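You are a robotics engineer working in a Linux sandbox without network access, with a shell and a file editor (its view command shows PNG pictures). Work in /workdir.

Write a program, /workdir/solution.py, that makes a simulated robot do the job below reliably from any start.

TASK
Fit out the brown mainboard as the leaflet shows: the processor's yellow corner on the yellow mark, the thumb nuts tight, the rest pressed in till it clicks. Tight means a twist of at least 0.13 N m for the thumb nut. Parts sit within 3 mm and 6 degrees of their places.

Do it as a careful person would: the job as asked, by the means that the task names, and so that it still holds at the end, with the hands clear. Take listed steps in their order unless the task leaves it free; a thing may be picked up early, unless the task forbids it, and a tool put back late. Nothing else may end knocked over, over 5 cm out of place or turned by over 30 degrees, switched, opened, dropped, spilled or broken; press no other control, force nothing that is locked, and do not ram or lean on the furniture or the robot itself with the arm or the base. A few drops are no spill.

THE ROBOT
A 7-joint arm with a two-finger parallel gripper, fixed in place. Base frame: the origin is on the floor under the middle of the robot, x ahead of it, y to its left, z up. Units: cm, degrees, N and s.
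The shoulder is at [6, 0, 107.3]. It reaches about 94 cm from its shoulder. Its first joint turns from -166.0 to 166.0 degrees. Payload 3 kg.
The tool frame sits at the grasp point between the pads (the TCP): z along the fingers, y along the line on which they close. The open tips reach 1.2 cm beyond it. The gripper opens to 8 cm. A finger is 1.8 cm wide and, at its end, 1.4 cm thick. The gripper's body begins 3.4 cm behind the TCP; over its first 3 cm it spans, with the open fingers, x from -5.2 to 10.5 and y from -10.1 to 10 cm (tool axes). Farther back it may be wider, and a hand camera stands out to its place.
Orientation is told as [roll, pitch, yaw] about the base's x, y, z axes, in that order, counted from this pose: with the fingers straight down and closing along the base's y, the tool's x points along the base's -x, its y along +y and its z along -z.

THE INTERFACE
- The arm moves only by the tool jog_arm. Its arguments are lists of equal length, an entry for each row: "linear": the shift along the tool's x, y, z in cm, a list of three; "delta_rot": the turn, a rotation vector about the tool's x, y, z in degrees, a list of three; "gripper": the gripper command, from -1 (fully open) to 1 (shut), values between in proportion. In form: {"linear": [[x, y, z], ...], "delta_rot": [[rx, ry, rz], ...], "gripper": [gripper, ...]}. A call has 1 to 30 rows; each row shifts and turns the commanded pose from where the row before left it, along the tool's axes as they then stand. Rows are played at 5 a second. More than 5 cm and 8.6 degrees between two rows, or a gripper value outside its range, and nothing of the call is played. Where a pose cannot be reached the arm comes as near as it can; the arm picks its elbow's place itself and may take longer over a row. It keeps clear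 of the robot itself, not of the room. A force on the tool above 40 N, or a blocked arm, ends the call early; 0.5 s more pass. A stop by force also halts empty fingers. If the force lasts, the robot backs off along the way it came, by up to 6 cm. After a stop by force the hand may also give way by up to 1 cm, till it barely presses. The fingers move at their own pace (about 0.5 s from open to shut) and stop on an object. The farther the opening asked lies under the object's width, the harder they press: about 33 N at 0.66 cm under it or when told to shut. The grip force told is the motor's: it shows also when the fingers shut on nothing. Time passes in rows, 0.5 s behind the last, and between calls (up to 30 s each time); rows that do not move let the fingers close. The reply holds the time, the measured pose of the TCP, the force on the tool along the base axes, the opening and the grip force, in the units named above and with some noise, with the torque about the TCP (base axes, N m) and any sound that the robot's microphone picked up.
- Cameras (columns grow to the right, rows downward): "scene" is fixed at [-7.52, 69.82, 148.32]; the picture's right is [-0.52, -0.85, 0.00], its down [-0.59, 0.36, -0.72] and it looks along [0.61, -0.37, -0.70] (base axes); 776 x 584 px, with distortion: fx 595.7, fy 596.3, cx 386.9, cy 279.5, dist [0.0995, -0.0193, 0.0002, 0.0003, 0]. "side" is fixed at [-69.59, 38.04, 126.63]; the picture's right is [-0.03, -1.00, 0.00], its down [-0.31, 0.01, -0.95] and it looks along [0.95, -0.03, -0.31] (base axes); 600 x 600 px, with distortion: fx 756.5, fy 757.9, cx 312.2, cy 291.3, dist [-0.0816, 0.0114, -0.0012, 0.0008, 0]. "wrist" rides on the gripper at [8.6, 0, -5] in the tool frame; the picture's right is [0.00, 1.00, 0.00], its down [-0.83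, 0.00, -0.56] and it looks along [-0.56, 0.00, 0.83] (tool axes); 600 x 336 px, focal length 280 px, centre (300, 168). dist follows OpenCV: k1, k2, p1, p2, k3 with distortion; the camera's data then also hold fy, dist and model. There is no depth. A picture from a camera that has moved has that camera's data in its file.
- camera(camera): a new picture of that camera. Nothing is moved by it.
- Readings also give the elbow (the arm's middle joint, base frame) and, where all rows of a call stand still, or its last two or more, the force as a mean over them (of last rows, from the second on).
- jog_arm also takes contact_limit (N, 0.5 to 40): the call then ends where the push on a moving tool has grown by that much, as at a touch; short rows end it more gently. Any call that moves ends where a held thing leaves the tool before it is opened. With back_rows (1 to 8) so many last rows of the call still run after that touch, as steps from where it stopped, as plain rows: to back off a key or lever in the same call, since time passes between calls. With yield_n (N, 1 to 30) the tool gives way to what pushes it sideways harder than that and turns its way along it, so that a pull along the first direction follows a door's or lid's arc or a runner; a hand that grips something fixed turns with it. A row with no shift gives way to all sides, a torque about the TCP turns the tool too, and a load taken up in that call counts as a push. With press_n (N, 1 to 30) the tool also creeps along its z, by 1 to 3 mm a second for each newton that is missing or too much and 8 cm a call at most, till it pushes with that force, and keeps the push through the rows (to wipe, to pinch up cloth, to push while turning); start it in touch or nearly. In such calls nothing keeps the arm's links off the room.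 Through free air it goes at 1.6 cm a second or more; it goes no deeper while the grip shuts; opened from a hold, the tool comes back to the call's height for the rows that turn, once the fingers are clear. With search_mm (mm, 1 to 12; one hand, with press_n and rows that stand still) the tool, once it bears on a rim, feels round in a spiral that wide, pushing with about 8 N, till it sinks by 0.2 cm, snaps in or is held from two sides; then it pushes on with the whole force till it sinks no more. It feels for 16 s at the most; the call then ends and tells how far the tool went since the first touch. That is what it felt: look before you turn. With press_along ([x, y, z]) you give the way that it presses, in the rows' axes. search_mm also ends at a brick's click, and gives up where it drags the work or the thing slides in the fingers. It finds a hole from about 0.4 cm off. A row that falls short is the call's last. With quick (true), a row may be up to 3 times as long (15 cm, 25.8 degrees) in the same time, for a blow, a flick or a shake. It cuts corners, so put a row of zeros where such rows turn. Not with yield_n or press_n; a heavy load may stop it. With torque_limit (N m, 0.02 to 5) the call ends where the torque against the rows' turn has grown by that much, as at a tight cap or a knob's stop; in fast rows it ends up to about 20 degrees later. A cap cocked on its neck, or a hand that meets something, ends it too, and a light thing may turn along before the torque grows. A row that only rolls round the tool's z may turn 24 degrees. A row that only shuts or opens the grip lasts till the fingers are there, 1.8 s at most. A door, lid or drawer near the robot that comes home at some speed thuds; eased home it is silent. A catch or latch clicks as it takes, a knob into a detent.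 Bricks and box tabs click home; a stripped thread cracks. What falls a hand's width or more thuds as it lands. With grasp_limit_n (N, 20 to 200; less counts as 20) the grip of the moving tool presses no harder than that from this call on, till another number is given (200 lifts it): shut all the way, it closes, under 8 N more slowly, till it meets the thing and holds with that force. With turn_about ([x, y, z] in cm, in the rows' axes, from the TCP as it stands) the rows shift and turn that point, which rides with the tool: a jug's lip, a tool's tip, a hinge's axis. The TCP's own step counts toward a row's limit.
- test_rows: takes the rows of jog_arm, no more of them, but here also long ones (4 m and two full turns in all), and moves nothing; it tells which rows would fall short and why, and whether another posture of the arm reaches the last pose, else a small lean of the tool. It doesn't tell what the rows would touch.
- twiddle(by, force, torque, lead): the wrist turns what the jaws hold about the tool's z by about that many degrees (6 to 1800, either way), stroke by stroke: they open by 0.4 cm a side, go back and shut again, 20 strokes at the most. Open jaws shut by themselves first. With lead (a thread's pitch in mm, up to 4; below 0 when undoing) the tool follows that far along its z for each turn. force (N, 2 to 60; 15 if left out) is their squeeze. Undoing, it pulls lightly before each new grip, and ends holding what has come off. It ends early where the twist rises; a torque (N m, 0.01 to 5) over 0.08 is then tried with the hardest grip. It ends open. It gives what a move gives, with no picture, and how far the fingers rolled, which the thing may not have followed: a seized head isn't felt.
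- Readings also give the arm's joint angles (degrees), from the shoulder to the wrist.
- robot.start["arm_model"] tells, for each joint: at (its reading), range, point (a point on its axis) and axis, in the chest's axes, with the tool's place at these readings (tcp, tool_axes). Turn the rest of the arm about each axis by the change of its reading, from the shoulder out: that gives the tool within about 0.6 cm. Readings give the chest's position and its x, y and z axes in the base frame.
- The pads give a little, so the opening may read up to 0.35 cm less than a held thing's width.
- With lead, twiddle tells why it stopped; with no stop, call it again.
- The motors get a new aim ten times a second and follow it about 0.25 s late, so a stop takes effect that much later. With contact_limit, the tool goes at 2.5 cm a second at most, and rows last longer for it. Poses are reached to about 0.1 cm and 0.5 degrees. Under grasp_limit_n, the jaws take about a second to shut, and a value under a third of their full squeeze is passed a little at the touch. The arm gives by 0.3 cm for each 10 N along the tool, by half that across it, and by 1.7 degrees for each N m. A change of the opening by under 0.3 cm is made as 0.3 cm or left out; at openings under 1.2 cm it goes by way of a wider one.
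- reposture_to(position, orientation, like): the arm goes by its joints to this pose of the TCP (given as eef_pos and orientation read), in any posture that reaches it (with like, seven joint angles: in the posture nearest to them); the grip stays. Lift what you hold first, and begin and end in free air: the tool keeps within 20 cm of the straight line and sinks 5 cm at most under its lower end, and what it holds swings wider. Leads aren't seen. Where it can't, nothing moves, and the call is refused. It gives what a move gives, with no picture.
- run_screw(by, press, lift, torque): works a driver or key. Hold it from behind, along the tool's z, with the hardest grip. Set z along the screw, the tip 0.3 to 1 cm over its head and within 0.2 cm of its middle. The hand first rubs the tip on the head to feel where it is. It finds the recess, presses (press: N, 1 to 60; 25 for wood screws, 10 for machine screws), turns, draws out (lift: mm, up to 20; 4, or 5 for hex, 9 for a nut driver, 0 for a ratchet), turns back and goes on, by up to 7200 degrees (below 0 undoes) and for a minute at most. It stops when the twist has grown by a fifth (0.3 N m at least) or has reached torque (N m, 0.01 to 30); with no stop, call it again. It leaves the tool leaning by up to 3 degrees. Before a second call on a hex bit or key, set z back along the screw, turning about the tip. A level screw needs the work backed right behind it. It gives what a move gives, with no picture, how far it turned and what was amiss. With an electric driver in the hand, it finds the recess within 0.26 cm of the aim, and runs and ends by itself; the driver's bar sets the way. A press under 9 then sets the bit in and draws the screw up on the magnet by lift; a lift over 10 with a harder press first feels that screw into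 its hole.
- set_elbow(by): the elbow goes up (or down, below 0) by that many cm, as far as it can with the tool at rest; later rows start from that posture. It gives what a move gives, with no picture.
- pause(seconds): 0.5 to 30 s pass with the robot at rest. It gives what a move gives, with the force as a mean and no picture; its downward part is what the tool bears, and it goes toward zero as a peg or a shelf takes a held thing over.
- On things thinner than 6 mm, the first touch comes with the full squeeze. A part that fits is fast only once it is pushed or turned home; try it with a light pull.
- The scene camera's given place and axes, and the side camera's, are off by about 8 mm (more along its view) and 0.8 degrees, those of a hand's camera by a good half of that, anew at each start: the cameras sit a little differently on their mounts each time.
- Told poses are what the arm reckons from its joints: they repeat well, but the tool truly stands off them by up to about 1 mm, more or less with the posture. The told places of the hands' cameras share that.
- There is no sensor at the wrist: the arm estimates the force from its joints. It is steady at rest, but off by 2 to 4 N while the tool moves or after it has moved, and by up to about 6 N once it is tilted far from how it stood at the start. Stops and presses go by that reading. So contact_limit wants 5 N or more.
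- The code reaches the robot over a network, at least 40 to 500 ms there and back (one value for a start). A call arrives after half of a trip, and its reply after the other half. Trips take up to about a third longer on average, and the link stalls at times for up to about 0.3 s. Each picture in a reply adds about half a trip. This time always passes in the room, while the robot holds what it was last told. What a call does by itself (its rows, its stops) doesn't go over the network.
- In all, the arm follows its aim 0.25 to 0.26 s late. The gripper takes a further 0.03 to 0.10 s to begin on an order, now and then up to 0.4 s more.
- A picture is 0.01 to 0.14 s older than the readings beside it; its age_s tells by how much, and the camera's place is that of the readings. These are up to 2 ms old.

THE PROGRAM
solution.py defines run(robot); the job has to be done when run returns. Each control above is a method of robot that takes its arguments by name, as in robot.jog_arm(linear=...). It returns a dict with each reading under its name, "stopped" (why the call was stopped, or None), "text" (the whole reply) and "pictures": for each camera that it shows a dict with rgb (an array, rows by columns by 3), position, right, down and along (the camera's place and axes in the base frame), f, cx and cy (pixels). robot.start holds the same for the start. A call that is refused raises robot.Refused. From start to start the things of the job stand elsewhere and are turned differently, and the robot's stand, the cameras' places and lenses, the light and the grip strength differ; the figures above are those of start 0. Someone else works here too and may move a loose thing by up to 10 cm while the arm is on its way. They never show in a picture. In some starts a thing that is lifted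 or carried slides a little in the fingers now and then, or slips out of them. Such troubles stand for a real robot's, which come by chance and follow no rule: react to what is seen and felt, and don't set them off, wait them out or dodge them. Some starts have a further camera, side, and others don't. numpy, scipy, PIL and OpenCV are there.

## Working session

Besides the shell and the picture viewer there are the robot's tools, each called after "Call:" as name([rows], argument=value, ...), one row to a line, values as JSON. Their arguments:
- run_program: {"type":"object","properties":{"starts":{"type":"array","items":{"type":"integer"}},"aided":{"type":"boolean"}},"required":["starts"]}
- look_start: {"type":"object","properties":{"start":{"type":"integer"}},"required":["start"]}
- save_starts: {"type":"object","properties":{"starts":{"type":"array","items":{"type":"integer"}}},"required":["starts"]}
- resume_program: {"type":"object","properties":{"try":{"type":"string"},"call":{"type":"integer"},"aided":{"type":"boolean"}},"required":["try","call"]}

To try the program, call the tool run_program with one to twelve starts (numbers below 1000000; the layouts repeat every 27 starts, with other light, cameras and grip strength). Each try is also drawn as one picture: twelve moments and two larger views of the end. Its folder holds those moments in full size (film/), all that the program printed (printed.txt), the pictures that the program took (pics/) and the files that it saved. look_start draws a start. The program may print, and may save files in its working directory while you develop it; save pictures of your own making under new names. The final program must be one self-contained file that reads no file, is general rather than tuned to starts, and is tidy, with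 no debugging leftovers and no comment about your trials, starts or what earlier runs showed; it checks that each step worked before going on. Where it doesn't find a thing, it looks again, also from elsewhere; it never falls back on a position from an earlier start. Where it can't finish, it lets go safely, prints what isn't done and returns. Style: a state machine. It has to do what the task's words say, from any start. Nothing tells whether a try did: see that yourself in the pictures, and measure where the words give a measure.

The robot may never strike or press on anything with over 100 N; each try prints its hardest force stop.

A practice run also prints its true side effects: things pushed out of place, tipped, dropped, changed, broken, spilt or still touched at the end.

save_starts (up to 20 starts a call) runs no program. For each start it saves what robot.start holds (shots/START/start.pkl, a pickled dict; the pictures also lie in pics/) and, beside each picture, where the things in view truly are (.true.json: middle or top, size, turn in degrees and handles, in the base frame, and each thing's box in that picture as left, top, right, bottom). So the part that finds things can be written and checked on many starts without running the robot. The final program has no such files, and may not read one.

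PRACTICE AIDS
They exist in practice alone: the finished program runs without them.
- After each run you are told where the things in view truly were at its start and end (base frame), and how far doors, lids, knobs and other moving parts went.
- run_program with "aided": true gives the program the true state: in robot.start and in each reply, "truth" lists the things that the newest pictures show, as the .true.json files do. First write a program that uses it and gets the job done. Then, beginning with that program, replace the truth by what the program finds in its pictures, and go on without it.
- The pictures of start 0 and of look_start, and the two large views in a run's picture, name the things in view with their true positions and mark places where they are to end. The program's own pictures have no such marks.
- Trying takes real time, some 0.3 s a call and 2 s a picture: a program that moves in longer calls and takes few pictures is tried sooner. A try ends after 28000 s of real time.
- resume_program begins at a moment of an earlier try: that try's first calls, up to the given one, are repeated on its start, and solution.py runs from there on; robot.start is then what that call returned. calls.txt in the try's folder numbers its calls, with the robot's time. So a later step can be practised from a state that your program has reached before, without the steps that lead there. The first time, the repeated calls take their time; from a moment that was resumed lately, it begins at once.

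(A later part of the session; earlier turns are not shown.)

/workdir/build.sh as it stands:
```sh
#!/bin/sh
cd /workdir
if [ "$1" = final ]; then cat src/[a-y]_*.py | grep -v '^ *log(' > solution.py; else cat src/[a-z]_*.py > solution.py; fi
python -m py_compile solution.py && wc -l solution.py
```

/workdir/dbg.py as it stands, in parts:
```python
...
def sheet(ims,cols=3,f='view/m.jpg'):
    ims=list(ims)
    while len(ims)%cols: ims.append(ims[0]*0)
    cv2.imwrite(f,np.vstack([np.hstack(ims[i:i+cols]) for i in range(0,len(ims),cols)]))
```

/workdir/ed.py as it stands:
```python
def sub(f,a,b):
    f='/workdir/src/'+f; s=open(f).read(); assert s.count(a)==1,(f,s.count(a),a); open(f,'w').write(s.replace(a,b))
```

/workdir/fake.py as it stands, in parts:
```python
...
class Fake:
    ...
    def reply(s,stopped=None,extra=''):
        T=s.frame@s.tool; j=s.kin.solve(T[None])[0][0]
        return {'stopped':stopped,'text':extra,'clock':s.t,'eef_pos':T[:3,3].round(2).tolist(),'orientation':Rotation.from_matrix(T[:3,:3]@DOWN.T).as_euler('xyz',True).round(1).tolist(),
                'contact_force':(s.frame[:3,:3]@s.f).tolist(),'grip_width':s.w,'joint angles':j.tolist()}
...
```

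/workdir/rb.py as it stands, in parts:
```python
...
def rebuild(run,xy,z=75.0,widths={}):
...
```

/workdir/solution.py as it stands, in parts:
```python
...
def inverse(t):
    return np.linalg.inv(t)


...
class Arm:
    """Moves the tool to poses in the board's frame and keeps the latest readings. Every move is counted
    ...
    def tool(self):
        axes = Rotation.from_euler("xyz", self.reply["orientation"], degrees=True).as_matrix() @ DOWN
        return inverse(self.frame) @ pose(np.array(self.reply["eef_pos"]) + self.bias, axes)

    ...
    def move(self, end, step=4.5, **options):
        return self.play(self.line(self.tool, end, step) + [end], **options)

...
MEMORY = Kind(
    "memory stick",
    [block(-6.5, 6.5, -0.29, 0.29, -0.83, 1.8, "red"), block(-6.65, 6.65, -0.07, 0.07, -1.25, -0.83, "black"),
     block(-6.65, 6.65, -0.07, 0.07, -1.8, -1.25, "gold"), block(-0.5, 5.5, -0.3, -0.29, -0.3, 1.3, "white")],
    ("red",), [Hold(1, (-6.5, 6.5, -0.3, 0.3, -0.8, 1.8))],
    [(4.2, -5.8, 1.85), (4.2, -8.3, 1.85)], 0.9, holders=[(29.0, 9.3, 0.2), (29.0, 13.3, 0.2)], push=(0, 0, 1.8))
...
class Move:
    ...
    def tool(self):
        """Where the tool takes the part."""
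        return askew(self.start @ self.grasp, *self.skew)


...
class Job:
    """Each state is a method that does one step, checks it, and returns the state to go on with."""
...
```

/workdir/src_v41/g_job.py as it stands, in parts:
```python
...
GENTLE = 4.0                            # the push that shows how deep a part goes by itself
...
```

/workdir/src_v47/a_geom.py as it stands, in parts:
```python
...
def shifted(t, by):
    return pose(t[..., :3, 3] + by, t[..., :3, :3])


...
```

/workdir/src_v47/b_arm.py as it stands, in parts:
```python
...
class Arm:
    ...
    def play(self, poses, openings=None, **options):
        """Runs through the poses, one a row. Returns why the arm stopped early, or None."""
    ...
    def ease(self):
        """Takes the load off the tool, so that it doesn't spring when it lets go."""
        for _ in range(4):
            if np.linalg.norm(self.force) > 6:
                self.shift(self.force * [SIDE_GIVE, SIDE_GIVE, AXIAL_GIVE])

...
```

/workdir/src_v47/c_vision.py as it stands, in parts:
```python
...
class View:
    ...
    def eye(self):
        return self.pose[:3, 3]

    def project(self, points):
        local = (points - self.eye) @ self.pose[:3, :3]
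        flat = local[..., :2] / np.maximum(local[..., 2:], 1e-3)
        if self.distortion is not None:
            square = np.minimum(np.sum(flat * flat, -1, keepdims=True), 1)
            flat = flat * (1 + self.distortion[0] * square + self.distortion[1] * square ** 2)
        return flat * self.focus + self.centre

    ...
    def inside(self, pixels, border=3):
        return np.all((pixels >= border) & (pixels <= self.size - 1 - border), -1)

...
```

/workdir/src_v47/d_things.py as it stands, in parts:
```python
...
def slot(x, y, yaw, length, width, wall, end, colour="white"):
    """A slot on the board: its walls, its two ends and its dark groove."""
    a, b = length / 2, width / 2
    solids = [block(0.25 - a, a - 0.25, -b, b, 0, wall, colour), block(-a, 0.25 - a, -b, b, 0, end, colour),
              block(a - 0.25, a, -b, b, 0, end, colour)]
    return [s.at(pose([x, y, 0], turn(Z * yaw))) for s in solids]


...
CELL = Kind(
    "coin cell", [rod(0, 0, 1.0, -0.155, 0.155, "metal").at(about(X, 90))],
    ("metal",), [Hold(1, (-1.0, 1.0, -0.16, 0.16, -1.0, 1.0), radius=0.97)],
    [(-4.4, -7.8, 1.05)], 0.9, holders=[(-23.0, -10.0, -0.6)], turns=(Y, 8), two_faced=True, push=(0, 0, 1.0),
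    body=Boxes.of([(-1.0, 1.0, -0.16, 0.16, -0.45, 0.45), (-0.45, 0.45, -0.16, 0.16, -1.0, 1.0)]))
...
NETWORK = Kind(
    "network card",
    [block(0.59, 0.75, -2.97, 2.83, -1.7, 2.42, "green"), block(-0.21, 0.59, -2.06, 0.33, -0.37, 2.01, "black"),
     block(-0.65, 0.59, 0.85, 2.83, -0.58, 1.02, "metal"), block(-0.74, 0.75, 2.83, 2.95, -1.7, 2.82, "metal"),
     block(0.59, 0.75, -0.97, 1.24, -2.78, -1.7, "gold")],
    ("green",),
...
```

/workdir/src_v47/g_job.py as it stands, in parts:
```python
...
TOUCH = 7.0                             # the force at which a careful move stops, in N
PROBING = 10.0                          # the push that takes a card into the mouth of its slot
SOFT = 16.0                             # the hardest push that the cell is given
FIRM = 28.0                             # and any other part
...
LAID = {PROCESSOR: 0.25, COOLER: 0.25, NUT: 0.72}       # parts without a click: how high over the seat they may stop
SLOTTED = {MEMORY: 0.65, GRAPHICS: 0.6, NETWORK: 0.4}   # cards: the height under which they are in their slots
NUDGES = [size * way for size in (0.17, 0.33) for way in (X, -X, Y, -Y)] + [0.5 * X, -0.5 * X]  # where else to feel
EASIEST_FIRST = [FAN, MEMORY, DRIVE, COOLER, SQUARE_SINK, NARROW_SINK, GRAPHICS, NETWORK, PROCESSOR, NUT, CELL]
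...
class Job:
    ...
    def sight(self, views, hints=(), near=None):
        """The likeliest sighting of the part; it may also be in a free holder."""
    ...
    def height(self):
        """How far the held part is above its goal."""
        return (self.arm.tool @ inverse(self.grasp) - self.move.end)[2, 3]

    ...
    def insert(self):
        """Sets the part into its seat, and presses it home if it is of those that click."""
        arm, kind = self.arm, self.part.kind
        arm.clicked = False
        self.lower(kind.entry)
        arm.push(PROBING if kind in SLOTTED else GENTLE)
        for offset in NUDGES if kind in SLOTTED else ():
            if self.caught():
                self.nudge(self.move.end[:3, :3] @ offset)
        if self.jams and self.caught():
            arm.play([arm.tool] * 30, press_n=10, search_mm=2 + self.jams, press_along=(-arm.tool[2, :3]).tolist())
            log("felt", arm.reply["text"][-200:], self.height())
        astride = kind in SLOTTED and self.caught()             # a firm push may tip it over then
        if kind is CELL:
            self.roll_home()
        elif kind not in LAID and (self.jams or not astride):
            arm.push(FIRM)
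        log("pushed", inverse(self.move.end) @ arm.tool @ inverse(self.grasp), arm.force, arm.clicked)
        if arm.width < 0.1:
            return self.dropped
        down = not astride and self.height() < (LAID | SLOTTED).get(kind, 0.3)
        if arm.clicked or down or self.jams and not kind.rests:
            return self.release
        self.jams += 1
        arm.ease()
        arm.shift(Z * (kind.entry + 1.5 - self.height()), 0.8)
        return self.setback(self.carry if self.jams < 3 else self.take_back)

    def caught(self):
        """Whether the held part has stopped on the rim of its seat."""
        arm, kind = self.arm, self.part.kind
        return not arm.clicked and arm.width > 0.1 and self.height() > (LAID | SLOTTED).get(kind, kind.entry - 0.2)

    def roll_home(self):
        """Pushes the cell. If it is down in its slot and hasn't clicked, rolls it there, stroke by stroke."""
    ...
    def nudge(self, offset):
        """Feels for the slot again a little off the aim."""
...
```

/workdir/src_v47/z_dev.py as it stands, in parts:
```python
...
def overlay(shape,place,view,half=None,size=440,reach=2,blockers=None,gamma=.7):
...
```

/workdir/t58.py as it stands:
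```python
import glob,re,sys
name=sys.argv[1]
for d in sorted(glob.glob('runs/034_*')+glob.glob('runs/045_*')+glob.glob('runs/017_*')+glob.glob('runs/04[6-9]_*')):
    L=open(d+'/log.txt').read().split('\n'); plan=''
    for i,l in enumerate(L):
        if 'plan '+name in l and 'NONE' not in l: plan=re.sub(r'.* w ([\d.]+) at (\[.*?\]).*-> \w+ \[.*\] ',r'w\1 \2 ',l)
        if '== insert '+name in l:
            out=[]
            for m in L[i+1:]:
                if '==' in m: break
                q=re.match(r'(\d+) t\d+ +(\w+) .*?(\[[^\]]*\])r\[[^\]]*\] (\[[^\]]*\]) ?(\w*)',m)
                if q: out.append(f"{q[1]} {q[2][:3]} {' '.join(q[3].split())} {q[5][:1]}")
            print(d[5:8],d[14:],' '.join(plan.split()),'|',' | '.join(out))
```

View /workdir/view/m.jpg

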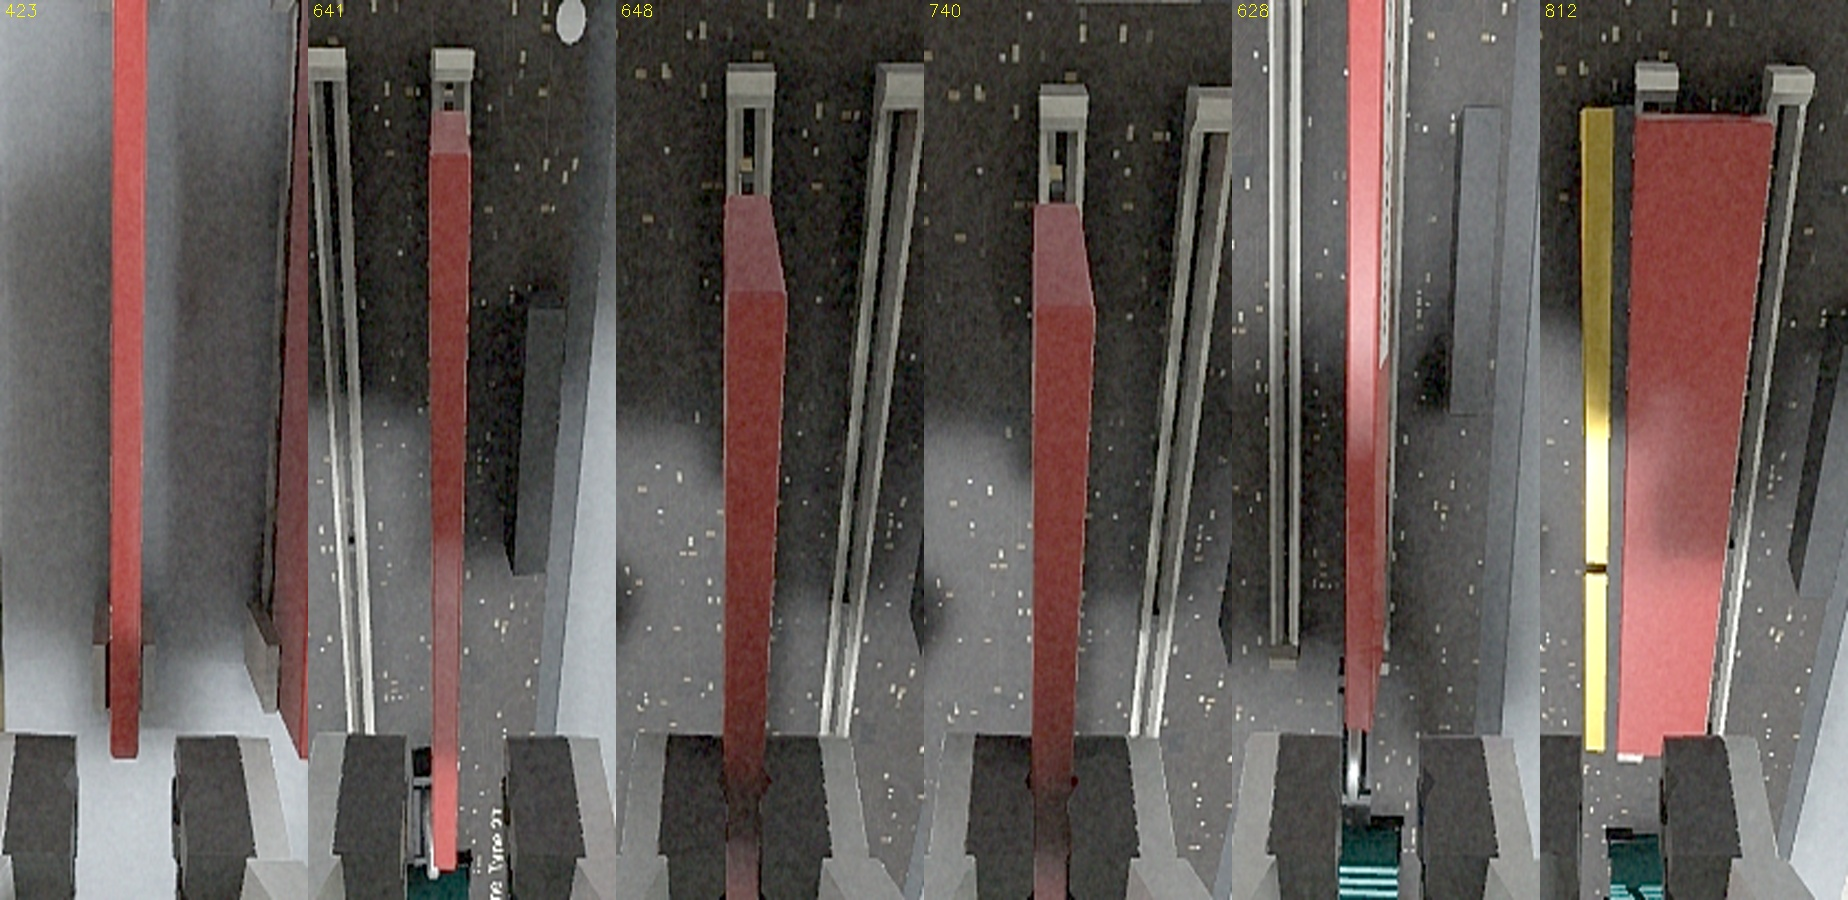

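```bash
cd /workdir && cat > x9.py <<'E'

_survey=Job.survey
def survey(self):
    s=_survey(self)
    for p in self.parts: p.done=p.kind not in ONLY
    return s
Job.survey=survey
ONLY=[MEMORY]
_push=Arm.push
def push(self,most):
    _push(self,most); j=DEV['job']
    if j.grasp is not None: log(' push',most,inverse(j.move.end)@self.tool@inverse(j.grasp),self.force,self.clicked)
Arm.push=push
E
./build.sh && cat x9.py >> solution.py
```

```text
2338 solution.py
```

Call:
run_program(starts=[97], aided=true)

```text
start 97: the program ran to its end; ended at 512 s after 307 calls; force stops 1, the hardest at 40 N; side effects: none; picture: runs/049_start97/film.png
truly, at the start (base frame, cm): processor middle [63.6, 12.0, 74.4], turned -45.0 degrees; finned cooler middle [72.8, 16.3, 75.0], turned -45.0 degrees; thumb nut middle [76.7, 22.6, 75.3], turned -154.0 degrees; thumb nut middle [76.2, -0.1, 75.3], turned -172.0 degrees; thumb nut middle [85.2, 13.2, 75.3], turned 172.0 degrees; thumb nut middle [77.5, -7.5, 73.9], turned -24.0 degrees; orange fan middle [81.8, 5.2, 74.1], turned -76.0 degrees; memory stick middle [84.7, 17.5, 75.2], turned -45.0 degrees; memory stick middle [87.5, 20.4, 75.2], turned -45.0 degrees; graphics card middle [43.9, 46.4, 76.8], turned -45.0 degrees; network card middle [36.6, 64.8, 74.1], turned 29.0 degrees; blue drive middle [42.1, 61.7, 74.0], turned 140.0 degrees; square heat sink middle [46.0, 56.1, 74.1], turned -134.0 degrees; narrow heat sink middle [29.1, 55.0, 74.4], turned -138.0 degrees; coin cell middle [34.3, 40.7, 74.4], turned -45.0 degrees; brown mainboard middle [57.6, 31.5, 75.7], turned -45.0 degrees
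truly, at the end (base frame, cm): processor middle [63.9, 12.3, 74.4], turned -45.0 degrees; finned cooler middle [72.8, 16.2, 75.0], turned -45.0 degrees; thumb nut middle [76.8, 22.6, 75.3], turned -154.0 degrees; thumb nut middle [76.3, -0.1, 75.3], turned -172.0 degrees; thumb nut middle [85.3, 13.3, 75.3], turned 171.0 degrees; thumb nut middle [77.5, -7.5, 73.9], turned -24.0 degrees; orange fan middle [81.9, 5.3, 74.1], turned -76.0 degrees; memory stick middle [54.5, 22.5, 76.8], turned -45.0 degrees; memory stick middle [56.2, 24.2, 76.8], turned -45.0 degrees; graphics card middle [43.9, 46.4, 76.8], turned -45.0 degrees; network card middle [36.4, 64.6, 74.1], turned 28.0 degrees; blue drive middle [41.9, 61.6, 74.0], turned 140.0 degrees; square heat sink middle [45.9, 56.0, 74.1], turned -134.0 degrees; narrow heat sink middle [29.1, 54.9, 74.4], turned -138.0 degrees; coin cell middle [34.3, 40.6, 74.4], turned -45.0 degrees; brown mainboard middle [57.4, 31.3, 75.7], turned -45.0 degrees
The board is fitted out.
real 1189 setbacks [('memory stick', 2)]
```

```bash
cd /workdir; sed -n '/plan memory/,$p' runs/049_start97/log.txt | cut -c1-175 | head -110
```

```text
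27 t59  plan memory stick cost 3.7 skew (0, 0) w 0.6 at [-4.21  0.    1.67] lean 23 yaw 90 -> seat [ 4.2 -8.3  1.8] lean 23 yaw 90
27 t59  == approach memory stick
29 t94 #16 hover [sup 0.92 col 0.86 m 1.88 flat  at [29.  13.3  0.2] up [0. 0. 1.]] d [-0.06  0.    0.  ]r[ 0.  0. -0.]
29 t94  hover2 [sup 0.94 col 0.52 m 2.20 flat  at [29.  13.3  0.2] up [0. 0. 1.]] d [-0. -0. -0.]r[-0.1  0.   0. ]
29 t94  == take memory stick
34 t105  shut 0.53 0.60 [-0.5   0.92  3.5 ] [0.04 0.01 0.01]r[-0.4 -0.  -0.2]
34 t105  == lift memory stick
35 t108  lifted [ 0.06 -0.03  0.03]r[ 0.  -0.1 -0. ] [-0.07  1.34  2.2 ] 0.46
35 t108  == carry memory stick
37 t112 #17 in hand [sup 0.84 n 80 at [ 4.06 -8.23  4.04]] d [-0.04  0.06 -0.11]r[-0.   0.   0.1] 0.46
37 t112 #18 board [sup 0.86 n 608 at [-0.01  0.    0.01]] d [-0.01  0.    0.01]r[ 0.  0. -0.] 0.86 0.86
37 t112  == insert memory stick
39 t115  lowered [ 0.12 -0.03  1.57]r[ 0.1 -0.1  0.1] [-1.98  0.85  3.  ] False
42 t118   push 10.00 [0.06 0.05 1.44]r[ 0.2 -0.1  0.1] [-0.14 -0.42 10.4 ] False
46 t123  nudged [ 0.17 -0.   -0.  ] [0.17 0.03 1.82]r[0.1 0.2 0. ] [-2.62  1.2   1.2 ]
53 t131   push 10.00 [0.03 0.13 1.38]r[ 0.3 -0.1  0.1] [-1.13 -1.56 11.6 ] False
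57 t137  nudged [-0.17  0.    0.  ] [-0.45  0.04  1.92]r[ 0.1  0.2 -0.2] [2.4  0.43 2.7 ]
67 t148   push 10.00 [-0.31  0.11  1.05]r[ 0.4  0.1 -0. ] [-0.   0.  15.3] False
71 t154  nudged [0.   0.17 0.  ] [-0.16  0.28  1.39]r[-0.   0.1  0.2] [-8.84 -0.65  2.9 ]
76 t159   push 10.00 [-0.19  0.17  1.03]r[ 0.1 -0.4  0.1] [-4.45 -3.61 13.8 ] False
79 t164  nudged [-0.   -0.17 -0.  ] [-0.05 -0.21  1.37]r[-0.2  0.4  0.1] [-6.23  1.54  4.1 ]
85 t171   push 10.00 [-0.09 -0.02  0.96]r[-0.2 -0.1  0.1] [-1.2   0.63 10.6 ] False
88 t176  nudged [ 0.33 -0.   -0.  ] [0.1  0.05 1.24]r[0.2 0.4 0.2] [-13.29  -0.02   5.5 ]
92 t180   push 10.00 [0.05 0.05 0.97]r[ 0.1 -0.1  0. ] [-6.58 -0.51 10.3 ] False
97 t187  nudged [-0.33  0.    0.  ] [-0.25 -0.06  1.45]r[ 0.3 -0.2  0. ] [8.77 0.58 3.6 ]
101 t192   push 10.00 [-0.22  0.06  1.02]r[-0.   0.3  0. ] [ 4.24 -0.56 10.3 ] False
105 t197  nudged [0.   0.33 0.  ] [-0.1   0.27  1.35]r[-0.2 -0.  -0.3] [-0.49 -4.03  4.4 ]
111 t204   push 10.00 [-0.03  0.27  0.88]r[ 0.3 -0.4 -0.1] [ 1.7  -2.68 12.9 ] False
114 t208  nudged [-0.   -0.33 -0.  ] [ 0.01 -0.27  1.28]r[0.1 0.1 0. ] [-1.42  5.65  0.3 ]
118 t213   push 10.00 [-0.03 -0.13  0.93]r[-0.1 -0.2  0.2] [-2.69  0.28 11.5 ] False
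122 t219  nudged [ 0.5 -0.  -0. ] [ 0.95 -0.09  1.27]r[ 0.2 -0.3 -0.6] [-2.26  0.14  3.  ]
127 t225   push 10.00 [ 0.85 -0.06  0.86]r[ 0.5 -0.3 -0.5] [-0.07  1.2  12.4 ] False
131 t232  nudged [-0.5  0.   0. ] [-0.17 -0.02  1.41]r[-0.2 -1.  -0.3] [6.43 0.37 5.2 ]
136 t238   push 10.00 [-0.13  0.09  0.93]r[-0.2 -0.2 -0.2] [ 2.26 -1.27 10.6 ] False
136 t238  pushed [-0.13  0.09  0.93]r[-0.2 -0.2 -0.2] [ 2.26 -1.27 10.6 ] False
139 t242  == carry memory stick
141 t243 #19 in hand [sup 0.90 n 124 at [ 4.28 -8.31  4.29]] d [ 0.02 -0.04  0.07]r[ 0.  -0.  -0.4] 0.46
141 t243 #20 board [sup 0.84 n 613 at [ 0.06 -0.05  0.01]] d [ 0.06 -0.05  0.01]r[0. 0. 0.] 0.84 0.83
141 t243  == insert memory stick
145 t249  lowered [-0.09  0.01  1.03]r[ 0.  -0.1  0. ] [-0.42 -0.99  4.7 ] False
147 t252   push 10.00 [-0.07  0.07  0.97]r[ 0.  -0.2  0. ] [-1.13 -2.83 16.4 ] False
150 t255  nudged [ 0.17  0.   -0.  ] [ 0.1  -0.04  1.23]r[ 0.  -0.1 -0.1] [-0.92 -0.07  0.2 ]
153 t259   push 10.00 [-0.04  0.03  0.99]r[-0.   0.1  0.1] [-1.84 -1.28 10.4 ] False
156 t263  nudged [-0.17 -0.    0.  ] [-0.1  -0.03  1.25]r[-0.3 -0.4  0.2] [1.13 2.26 0.5 ]
162 t270   push 10.00 [-0.11  0.03  0.95]r[-0.1 -0.3  0.3] [ 0.21 -0.78 13.6 ] False
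167 t276  nudged [-0.    0.17  0.  ] [-0.03  0.19  1.35]r[-0.1  0.2  0. ] [ 0.71 -1.13  2.1 ]
172 t282   push 10.00 [-0.11  0.19  0.93]r[-0.1  0.1  0.1] [-0.56 -2.97 12.8 ] False
176 t287  nudged [ 0.   -0.17 -0.  ] [ 0.02 -0.24  1.42]r[ 0.   0.1 -0.2] [-0.5   2.76  4.5 ]
181 t293   push 10.00 [-0.08 -0.08  0.99]r[-0.1 -0.3  0. ] [-0.78  1.63 14.4 ] False
185 t299  nudged [ 0.33  0.   -0.  ] [0.62 0.02 1.43]r[ 0.  -0.5  0. ] [-0.92  0.92  0.9 ]
192 t307  !! stopped in row 2: the force on the tool passed its limit at 40 N (the readings are from after the stop); the commanded pose is now the measured one
192 t307   push 10.00 [0.46 0.07 0.93]r[-0.  -0.4 -0. ] [0.56 0.   5.5 ] False
194 t310  nudged [-0.33 -0.    0.  ] [ 0.09 -0.01  1.04]r[ 0.  -0.1 -0.3] [ 6.22  0.15 -1.4 ]
198 t315   push 10.00 [0.02 0.03 0.95]r[ 0.  -0.1 -0.1] [ 2.97 -1.69 10.2 ] False
202 t320  nudged [-0.    0.33  0.  ] [-0.02  0.28  1.14]r[-0.4  0.4  0.3] [ 1.07 -4.74 -0.1 ]
207 t326   push 10.00 [-0.04  0.26  0.95]r[0.  0.3 0.3] [ 1.21 -3.89 12.3 ] False
210 t330  nudged [ 0.   -0.33 -0.  ] [-0.05 -0.37  1.2 ]r[-0.   0.1 -0.4] [-1.    6.93 -0.7 ]
215 t336   push 10.00 [ 0.   -0.1   0.98]r[-0.2 -0.3  0.1] [-1.35  0.63 12.4 ] False
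219 t342  nudged [ 0.5  0.  -0. ] [ 0.12 -0.    1.26]r[-0.1  0.4  0.3] [-8.91 -0.86  2.5 ]
226 t350   push 10.00 [0.1  0.09 0.97]r[ 0.  -0.3  0.2] [-0.42 -0.99 14.3 ] False
231 t358  nudged [-0.5 -0.   0. ] [-0.59 -0.05  1.47]r[ 0.1  0.2 -0.4] [ 5.87 -0.48  6.6 ]
233 t360   push 10.00 [-0.68  0.01  1.34]r[0.1 0.5 0. ] [ 2.05 -1.2  13.7 ] False
234 t377  felt ent since the first touch: [0.29, -0.34, -0.4] | chest position: [-0.01, -0.04, 107.31] | chest axes: [[1.0, 0.0, 0.0002], [0.0, 1.0, 0.0001], [-0.0002, -0.0001
240 t384   push 28.00 [-0.13  0.09  0.81]r[0.4 0.3 0.1] [ 0.7  -0.99 29.  ] False
240 t384  pushed [-0.13  0.09  0.81]r[0.4 0.3 0.1] [ 0.7  -0.99 29.  ] False
240 t384  == release memory stick
247 t392 #21 board [sup 0.83 n 748 at [ 0.03 -0.21 -0.  ]] d [ 0.03 -0.21 -0.  ]r[ 0. -0.  0.] 0.83 0.82
247 t392 #22 sits [sup 0.69 n 129 at [ 4.32 -8.09  1.86]] d [0.09 0.41 0.01]r[ 2.3 -0.2 -0.4]
247 t392  == search memory stick
253 t404 #23 sight [sup 0.91 col 0.73 m 2.15 FREE  at [ 4.1 -8.3  2.5] up [ 0.1 -0.1  1. ]] memory stick
257 t414 #24 sight [sup 0.90 col 0.74 m 2.37 FREE  at [ 4.1 -8.3  2.5] up [ 0.1 -0.1  1. ]] memory stick
257 t414  == choose memory stick
257 t414  plan memory stick NONE
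257 t414  plan memory stick cost 0.3 skew (0, 0) w 0.6 at [0.   0.   0.26] lean 9 yaw 90 -> seat [ 4.2 -6.   1.8] lean 0 yaw 90
257 t414  == approach memory stick
259 t434 #25 hover [sup 0.92 col 0.82 m 1.72 FREE  at [ 4.2 -8.3  2.7] up [ 0.1 -0.1  1. ]] d [0.14 0.02 0.23]r[-0.5 -0.8  0. ]
259 t434  hover2 [sup 0.88 col 0.75 m 2.36 FREE  at [ 4.1 -8.3  2.5] up [ 0.1 -0.1  1. ]] d [ 0.   -0.01  0.01]r[-0.3  0.  -0. ]
259 t434  == take memory stick
263 t446  shut 0.55 0.60 [-0.35 -1.77  2.6 ] [-0.02  0.03 -0.01]r[ 0.3 -0.2  0. ]
263 t446  == lift memory stick
264 t448  lifted [ 0.11 -0.04  0.01]r[-0. -0. -0.] [ 0.14 -0.57 -0.2 ] 0.55
264 t448  == carry memory stick
266 t450 #26 in hand [sup 0.90 n 109 at [ 4.27 -6.01  4.4 ]] d [0.09 0.01 0.11]r[ 0.  -0.1  0. ] 0.55
266 t450 #27 board [sup 0.85 n 754 at [ 0.07 -0.23  0.01]] d [ 0.04 -0.02  0.01]r[-0. -0. -0.] 0.85 0.85
266 t450  == insert memory stick
271 t457  lowered [ 0.08 -0.01  0.54]r[-0.   0.  -0.1] [0.49 0.35 2.6 ] False
275 t462   push 10.00 [ 0.07 -0.01  0.44]r[ 0.1  0.  -0.2] [ 0.21 -1.2  11.3 ] False
278 t465   push 28.00 [ 0.05 -0.02 -0.12]r[ 0.2 -0.1 -0.1] [-1.84 -1.84 15.6 ] True
278 t465  pushed [ 0.05 -0.02 -0.12]r[ 0.2 -0.1 -0.1] [-1.84 -1.84 15.6 ] True
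278 t465  == release memory stick
282 t471  == choose memory stick
282 t471  plan memory stick cost 1.6 skew (0, 0) w 0.6 at [-0.3   0.    1.63] lean 15 yaw 90 -> seat [ 4.2 -8.5  1.8] lean 15 yaw 90
282 t471  == approach memory stick
284 t474 #28 hover [sup 0.96 col 0.83 m 1.92 flat  at [29.   9.4  0.3] up [0. 0. 1.]] d [-0.01  0.03  0.01]r[ 0.1 -0.   0.1]
284 t474  hover2 [sup 0.98 col 0.55 m 2.21 flat  at [29.   9.4  0.2] up [-0.  0.  1.]] d [-0.    0.02 -0.03]r[0.2 0.1 0.1]
284 t474  == take memory stick
288 t484  shut 0.53 0.60 [-0.99 -2.12  2.7 ] [ 0.06 -0.02 -0.06]r[-0.1  0.4 -0. ]
288 t484  == lift memory stick
289 t487  lifted [-0.06 -0.03  0.06]r[0.1 0.  0.1] [-0.42 -0.   -0.8 ] 0.53
289 t487  == carry memory stick
291 t491 #29 in hand [sup 0.89 n 75 at [ 4.37 -8.62  4.38]] d [0.06 0.01 0.07]r[-0.  -0.1 -0.1] 0.53
291 t491 #30 board [sup 0.85 n 659 at [ 0.01 -0.23 -0.01]] d [-0.02 -0.02 -0.01]r[ 0.   0.  -0.2] 0.85 0.85
291 t491  == insert memory stick
296 t498  lowered [0.04 0.   0.46]r[0.2 0.  0.1] [0.99 0.71 3.9 ] False
298 t500   push 10.00 [0.03 0.   0.45]r[ 0.2 -0.1  0.1] [ 0.07 -1.34 10.8 ] False
301 t504   push 28.00 [ 0.04 -0.    0.01]r[ 0.3 -0.3  0. ] [ 0.42 -0.71 13.2 ] True
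301 t504  pushed [ 0.04 -0.    0.01]r[ 0.3 -0.3  0. ] [ 0.42 -0.71 13.2 ] True
301 t504  == release memory stick
306 t511  == choose memory stick
306 t511  == finish memory stick
```

```bash
cd /workdir && sed -n '/    def insert/,/    def roll_home/p;/    def nudge/,/    def release/p' src_v45/g_job.py; grep -n "^SLOTTED\|^NUDGES" src_v45/g_job.py; sed -i "s/glob.glob('runs\/04\[6-9\]_\*')/glob.glob('runs\/04[679]_*')/" t58.py; python t58.py graphics | cut -c1-200 | tail -28;  python t58.py network | cut -c1-200 | tail -28; grep -h -A2 "shut 0.5[0-9] 0.60" runs/04[5679]*/log.txt runs/034*/log.txt | grep "shut\|lifted" | awk '/shut/{a=$4} /lifted/{print a, $NF}' | sort | uniq -c
```

```text
    def insert(self):
        """Sets the part into its seat, and presses it home if it is of those that click."""
        arm, kind = self.arm, self.part.kind
        arm.clicked = False
        self.lower(kind.entry)
        arm.push(GENTLE)
        if self.jams and not arm.clicked and self.height() > LAID.get(kind, kind.entry - 0.2):
            arm.play([arm.tool] * 30, press_n=10, search_mm=2 + self.jams, press_along=(-arm.tool[2, :3]).tolist())
            log("felt", arm.reply["text"][-200:], self.height())
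        if kind is CELL:
            self.roll_home()
        elif kind not in LAID:
            arm.push(FIRM)
        for offset in NUDGES if kind in SLOTTED else ():
            if not arm.clicked and self.height() > kind.entry - 0.3 and arm.width > 0.1:
                self.nudge(self.move.end[:3, :3] @ SLOTTED[kind] * offset)
        log("pushed", inverse(self.move.end) @ arm.tool @ inverse(self.grasp), arm.force, arm.clicked)
        if arm.width < 0.1:
            return self.dropped
        down = self.height() < LAID.get(kind, 0.55 if kind in SLOTTED else 0.3)
        if arm.clicked or down or self.jams and not kind.rests:
            return self.release
        self.jams += 1
        arm.ease()
        arm.shift(Z * (kind.entry + 1.5 - self.height()), 0.8)
        return self.setback(self.carry if self.jams < 3 else self.take_back)

    def roll_home(self):
    def nudge(self, offset):
        """Pushes again a little off the aim, as for a part of which one end has caught on its slot."""
        arm = self.arm
        arm.ease()
        aim = shifted(self.move.end @ self.grasp, offset + Z * (self.height() + 0.25))
        for _ in range(2):
            arm.move(aim, 0.15, contact_limit=TOUCH + 3)
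        log("nudged", offset, inverse(self.move.end) @ arm.tool @ inverse(self.grasp), arm.force)
        arm.push(FIRM)

    def release(self):
20:SLOTTED = {MEMORY: X, GRAPHICS: Y, NETWORK: Y}          # cards, and the way that their slots run
21:NUDGES = (0.25, -0.25, 0.5, -0.5)                       # how far along its slot a card that sticks is tried
017 37 w1.6 [0.02 3.08 0.26] lean 0 yaw 0 | 398 low [-0.04 0.01 0.09] F | 405 pus [-0.06 -0.01 -0.06] T
017 38 w1.6 [0.02 3.08 0.26] lean 0 yaw 0 | 402 low [-0.02 0.04 0.07] F | 407 pus [-0.04 0.08 -0.05] T
017 46 w1.6 [0.02 3.08 0.26] lean 0 yaw 0 | 364 low [-0.02 -0. 0.05] F | 369 pus [-0.04 -0.03 -0.06] T
017 48 w1.6 [0.02 3.08 0.26] lean 0 yaw 0 | 405 low [ 0.03 -0.03 0.6 ] F | 409 pus [-0. -0.15 -0.04] T
017 72 w1.6 [0.02 3.08 0.26] lean 0 yaw 0 | 429 low [-0.03 -0.01 0.51] F | 436 pus [-0.04 -0.02 -0.11] T
034 54 w1.6 [0.02 3.08 0.26] lean 0 yaw 0 | 587 low [-0.02 -0. 0.54] F | 591 pus [-0.03 -0.07 -0.12] T
034 55 w1.6 [0.02 2.28 2.98] lean 30 yaw 0 | 453 low [ 0.06 -0.03 0.6 ] F | 462 pus [ 0.06 -0.11 -0.05] T
034 58 w1.6 [0.02 3.08 0.26] lean 0 yaw 0 | 401 low [-0.06 -0.06 0.26] F | 410 pus [-0.08 -0.15 -0.37] T
034 62 w1.6 [0.02 3.08 0.26] lean 0 yaw -0 | 391 low [ 0.02 -0.03 0.57] F | 401 pus [-0.02 -0.12 -0.07] T
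034 63 w1.6 [0.02 3.08 0.26] lean 0 yaw 0 | 394 low [-0.05 -0.02 0.55] F | 403 pus [-0.03 -0.08 -0.09] T
034 64 w1.6 [0.02 3.08 0.26] lean 0 yaw -0 | 416 low [ 0.04 -0. 0.08] F | 422 pus [ 0. -0.04 -0.06] T
034 70 w1.6 [0.02 3.08 0.26] lean 0 yaw 0 | 420 low [-0.03 -0. 0.01] F | 425 pus [ 0. -0.02 -0.09] T
034 74 w1.6 [0.02 3.08 0.26] lean 0 yaw 0 | 472 low [-0.03 0.04 0.03] F | 477 pus [-0.03 -0. -0.06] T
034 78 w1.6 [0.02 2.28 2.98] lean 30 yaw 0 | 493 low [-0.08 -0.03 0.6 ] F | 505 pus [-0.19 -0.27 0.19] F
034 78 w1.6 [0.02 3.08 0.26] lean 0 yaw -0 | 556 low [ 0.04 -0.03 0.18] F | 561 pus [ 0.05 -0.05 0.04] T
034 79 w1.6 [0.02 3.08 0.26] lean 0 yaw 0 | 501 low [-0.01 -0.01 0.07] F | 506 pus [-0.05 -0.08 -0.03] T
045 80 w1.6 [0.02 2.28 2.98] lean 30 yaw 0 | 448 low [-0.02 -0.05 0.74] F | 454 pus [ 0.03 -0.16 0.02] T
045 81 w1.6 [0.02 3.08 0.26] lean 0 yaw 0 | 502 low [ 0.04 -0.01 0.07] F | 507 pus [ 0.02 -0.03 -0.05] T
045 82 w1.6 [0.02 2.28 2.98] lean 30 yaw 0 | 451 low [ 0.03 -0.08 0.65] F | 462 pus [-0.01 -0.18 -0.07] T
045 83 w1.6 [0.02 3.08 0.26] lean 0 yaw 0 | 421 low [-0. 0. 0.09] F | 426 pus [-0.04 -0. -0.02] T
045 84 w1.6 [0.02 3.08 0.26] lean 0 yaw 0 | 399 low [0.01 0.03 0.02] F | 404 pus [-0.02 0.06 -0.13] T
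045 85 w1.6 [0.02 3.08 0.26] lean 0 yaw 0 | 409 low [-0.05 0.02 0.05] F | 414 pus [-0.04 -0. -0.05] T
045 86 w1.6 [0.02 3.08 0.26] lean 0 yaw 0 | 388 low [0.02 0.02 0.63] F | 398 pus [-0.02 -0.1 -0.07] T
045 87 w1.6 [0.02 3.08 0.26] lean 0 yaw 0 | 405 low [-0.04 0.02 0.5 ] F | 413 pus [-0.03 -0.03 -0.11] T
045 88 w1.6 [0.02 2.28 2.98] lean 30 yaw 0 | 481 low [ 0.04 -0.02 0.62] F | 491 pus [ 0.02 -0.09 -0.04] T
045 89 w1.6 [0.02 3.08 0.26] lean 0 yaw 0 | 416 low [-0.01 -0.07 0.46] F | 424 pus [ 0.01 -0.08 -0.09] T
045 90 w1.6 [0.02 3.08 0.26] lean 0 yaw 0 | 384 low [ 0.02 -0.01 0.59] F | 393 pus [-0.04 -0.11 -0.12] T
045 91 w1.6 [0.02 3.08 0.26] lean 0 yaw 0 | 406 low [ 0. -0.01 0.06] F | 412 pus [-0.02 -0.03 -0.08] T
017 38 w5.0 [-1.01 0.45 1.83] lean 60 yaw 90 | 440 low [-0.02 0.01 0. ] F | 444 pus [ 0.01 0.03 -0.12] T
017 46 w5.0 [-1.01 0.45 0.23] lean 60 yaw 90 | 385 low [-0. 0.03 -0.01] F | 388 pus [ 0.01 0.05 -0.11] T
017 48 w5.0 [-0.97 0.45 0.34] lean 52 yaw 90 | 438 low [-0.03 0.05 -0.13] F | 440 pus [ 0. 0.01 -0.16] T
017 72 w5.0 [-1.01 0.45 0.23] lean 60 yaw 90 | 452 low [0.01 0.04 0.01] F | 455 pus [ 0.02 -0. -0.09] T
034 54 w5.0 [-1.02 0.45 0.55] lean 60 yaw 89 | 608 low [-0.05 -0. -0.02] F | 612 pus [-0.02 -0. -0.12] T
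034 55 w5.0 [-1.02 0.45 0.55] lean 60 yaw 90 | 496 low [-0.03 0.07 -0.07] F | 499 pus [ 0.03 0.06 -0.14] T
034 58 w5.0 [-1.02 0.45 0.55] lean 60 yaw 90 | 428 low [-0.01 0.05 0.01] F | 433 pus [ 0.04 0.01 -0.08] T
034 62 w5.0 [-0.92 0.45 0.82] lean 60 yaw 90 | 419 low [ 0.01 0.04 -0.03] F | 420 pus [ 0.03 0.01 -0.07] T
034 63 w5.0 [-1.02 0.45 0.55] lean 60 yaw 90 | 440 low [-0.04 0.03 -0.07] F | 441 pus [ 0.03 0.02 -0.14] T
034 64 w1.0 [ 0.27 -0.8 2.08] lean 30 yaw -0 | 476 low [-0.04 0. -0.03] F | 477 pus [-0.02 -0.02 -0.1 ] T
034 70 w5.0 [-1.11 0.45 -0.04] lean 60 yaw 90 | 444 low [-0.04 0.01 -0.06] F | 445 pus [-0.02 0.02 -0.1 ] T
034 74 w5.0 [-1.02 0.45 0.55] lean 60 yaw 90 | 533 low [-0.03 -0.04 0.07] F | 537 pus [ 0.04 -0. -0.05] T
034 78 w5.0 [-1.02 0.45 0.55] lean 60 yaw 90 | 643 low [ 0.01 -0. -0.01] F | 647 pus [ 0.02 -0. -0.16] T
034 79 w5.0 [-0.92 0.45 0.82] lean 60 yaw 90 | 542 low [0.03 0.06 0.02] F | 545 pus [-0. 0.02 -0.08] T
045 80 w5.0 [-1.02 0.45 0.55] lean 60 yaw 90 | 471 low [ 0. 0.08 -0.04] F | 475 pus [ 0.05 0.07 -0.13] T
045 81 w5.0 [-1.02 0.45 0.55] lean 60 yaw 90 | 527 low [-0.02 0.03 0.04] F | 531 pus [-0.01 0.01 -0.04] T
045 82 w5.0 [-1.02 0.45 0.55] lean 60 yaw 90 | 496 low [-0.03 0.07 -0.07] F | 499 pus [-0. 0.03 -0.12] T
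045 83 w5.0 [-1. 0.45 1.18] lean 60 yaw 89 | 444 low [0.01 0.03 0.03] F | 448 pus [-0.02 0.02 -0.08] T
045 84 w5.0 [-0.91 0.45 0.49] lean 60 yaw 90 | 440 low [-0. 0.05 -0.06] F | 441 pus [-0.01 0.02 -0.11] T
045 85 w5.0 [-1.02 0.45 0.55] lean 60 yaw 90 | 433 low [-0.01 0.09 0. ] F | 435 pus [ 0.03 0.07 -0.12] T
045 86 w1.0 [ 0.27 -0.59 1.43] lean 0 yaw -0 | 418 low [-0.02 -0.02 0.02] F | 422 pus [ 0.01 0.01 -0.12] T
045 87 w5.0 [-0.92 0.45 0.82] lean 60 yaw 90 | 466 low [-0.12 -0.01 0.67] F | 483 pus [-0.77 -0.18 -1.37] F
045 88 w5.0 [-1.02 0.45 0.55] lean 60 yaw 90 | 511 low [-0.03 0.06 -0.09] F | 512 pus [ 0. 0.03 -0.14] T
045 89 w5.0 [-0.92 0.45 0.82] lean 60 yaw 90 | 461 low [ 0. -0.04 0.01] F | 465 pus [-0. -0.02 -0.1 ] T
045 90 w5.0 [-1.02 0.45 0.55] lean 60 yaw 90 | 429 low [-0.04 0.06 -0.03] F | 432 pus [ 0.04 0.04 -0.13] T
045 91 w1.0 [ 0.27 -0.8 2.08] lean 30 yaw 0 | 466 low [-0.03 0.01 0.02] F | 469 pus [-0.03 -0.06 -0.09] T
046 87 w1.0 [ 0.27 -0.8 2.08] lean 30 yaw -0 | 551 low [-0.01 0. 0.02] F | 555 pus [ 0.03 -0.04 -0.06] T
047 87 w5.0 [-0.92 0.45 0.82] lean 60 yaw 90 | 466 low [-0.01 0.05 -0.06] F | 469 pus [ 0.02 0.04 -0.15] T
      3 0.50 0.50
      3 0.51 0.51
      3 0.52 0.52
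      1 0.53 0.46
     17 0.53 0.53
      1 0.54 0.53
      7 0.54 0.54
      8 0.55 0.55
      1 0.57 0.54
```

```bash
cd /workdir && python - <<'E'
from ed import sub
sub('g_job.py','''        arm.push(PROBING if kind in SLOTTED else GENTLE)
        for offset in NUDGES if kind in SLOTTED else ():
            if self.caught():
                self.nudge(self.move.end[:3, :3] @ offset)
        if self.jams and self.caught():
            arm.play([arm.tool] * 30, press_n=10, search_mm=2 + self.jams, press_along=(-arm.tool[2, :3]).tolist())
            log("felt", arm.reply["text"][-200:], self.height())
        astride = kind in SLOTTED and self.caught()             # a firm push may tip it over then
        if kind is CELL:
            self.roll_home()
        elif kind not in LAID and (self.jams or not astride):
            arm.push(FIRM)
''','''        arm.push(GENTLE)
        if kind in SLOTTED:
            self.slot_in()
        elif self.jams and self.caught():
            arm.play([arm.tool] * 30, press_n=10, search_mm=2 + self.jams, press_along=(-arm.tool[2, :3]).tolist())
            log("felt", arm.reply["text"][-200:], self.height())
        astride = kind in SLOTTED and self.caught()
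        if kind is CELL:
            self.roll_home()
        elif kind not in LAID and (self.jams or not astride):
            arm.push(FIRM)
''')
sub('g_job.py','''    def nudge(self, offset):
        """Feels for the slot again a little off the aim."""
        arm = self.arm
        arm.ease()
        aim = shifted(self.move.end @ self.grasp, offset + Z * (self.height() + 0.25))
        for _ in range(2):
            arm.move(aim, 0.15, contact_limit=TOUCH + 3)
        log("nudged", offset, inverse(self.move.end) @ arm.tool @ inverse(self.grasp), arm.force)
        arm.push(PROBING)
''','''    def slot_in(self):
        """Pushes a card into the mouth of its slot. While it is caught, feels for that a little off the aim."""
        arm, kind = self.arm, self.part.kind
        most = PROBING if kind is NETWORK else FIRM
        along, across = self.move.end[:3, :2].T[::1 if kind is MEMORY else -1]
        arm.push(most)
        for lengthwise, sideways in NUDGES:
            if not self.caught():
                break
            arm.ease()
            offset = lengthwise * along + sideways * across + Z * (self.height() + 0.3)
            for _ in range(2):
                arm.move(shifted(self.move.end @ self.grasp, offset), 0.15, contact_limit=TOUCH + 3)
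            log("nudged", offset, inverse(self.move.end) @ arm.tool @ inverse(self.grasp), arm.force)
            arm.push(most)
''')
sub('g_job.py','''PROBING = 10.0                          # the push that takes a card into the mouth of its slot''','''PROBING = 10.0                          # the push for the network card while it may tip over on its slot''')
sub('g_job.py','''NUDGES = [size * way for size in (0.17, 0.33) for way in (X, -X, Y, -Y)] + [0.5 * X, -0.5 * X]  # where else to feel''','''NUDGES = [(0, 0.2), (0, -0.2), (0.25, 0), (-0.25, 0), (0.5, 0), (-0.5, 0), (0, 0)]      # along and across a slot''')
E
cat > t65.py <<'E'
from rb import *
os.chdir('/tmp')
job,V=rebuild('048_start92',(50.5,38.6))
print([ (n,V[n].eye.round(0)) for n in sorted(V) if 30<n<200 and V[n].inside(V[n].project(np.array([-42.2,11.9,-1.5])))])
job.part=job.parts[-1]; ims=[]
for ns in ([32,34],[n for n in sorted(V) if 34<n<60 and V[n].inside(V[n].project(np.array([-42.2,11.9,-1.5])))]+[32,34]):
    s=job.sight([V[n] for n in ns]); print(ns,fmt(s),fmt(s.pose))
ims=[overlay(NETWORK.shape,s.pose,V[n]) for n in ns]
pickle.dump(s,open('/workdir/runs/048_start92/net.pkl','wb'))
sheet(ims,3,'/workdir/view/m.jpg')
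E
OMP_NUM_THREADS=1 python t65.py
```

```text
cal 0.8310619988651655 [50.5  38.58 75.04] [0.69 0.74 0.82]
[(32, array([-33.,  -9.,  32.])), (34, array([-31.,  -2.,  25.])), (37, array([-17.,   2.,  16.])), (39, array([-30.,  -6.,  16.])), (43, array([-32., -10.,  21.])), (45, array([-12.,   2.,  21.])), (53, array([-27.,   1.,  14.])), (105, array([-22.,  -2.,  11.])), (108, array([-34.,  -9.,  11.])), (160, array([-36., -10.,   9.])), (171, array([-4., -4., 21.])), (186, array([-12.,  -7.,  21.])), (188, array([-23.,  13.,  21.]))]
sight [sup 0.27 col 0.21 m 0.90 FREE UNSURE at [-37.1  14.2   0.9] up [-0.6  0.6  0.5]] network card
[32, 34] [sup 0.27 col 0.21 m 0.90 FREE UNSURE at [-37.1  14.2   0.9] up [-0.6  0.6  0.5]] [-37.06  14.16   0.85]r[  71.5  -19.5 -103.3]
sight [sup 0.20 col 0.29 m 0.97 FREE UNSURE at [-43.2   9.4  -2.6] up [ 0.5 -0.3  0.8]] network card
[37, 39, 43, 45, 53, 32, 34] [sup 0.20 col 0.29 m 0.97 FREE UNSURE at [-43.2   9.4  -2.6] up [ 0.5 -0.3  0.8]] [-43.23   9.38  -2.58]r[ 13.4 -38.4  87.3]
```

Call:
save_starts(starts=[92])

```text
shots/92: start.pkl, pics/000_scene.true.json, pics/000_wrist.true.json, pics/000_side.true.json
```

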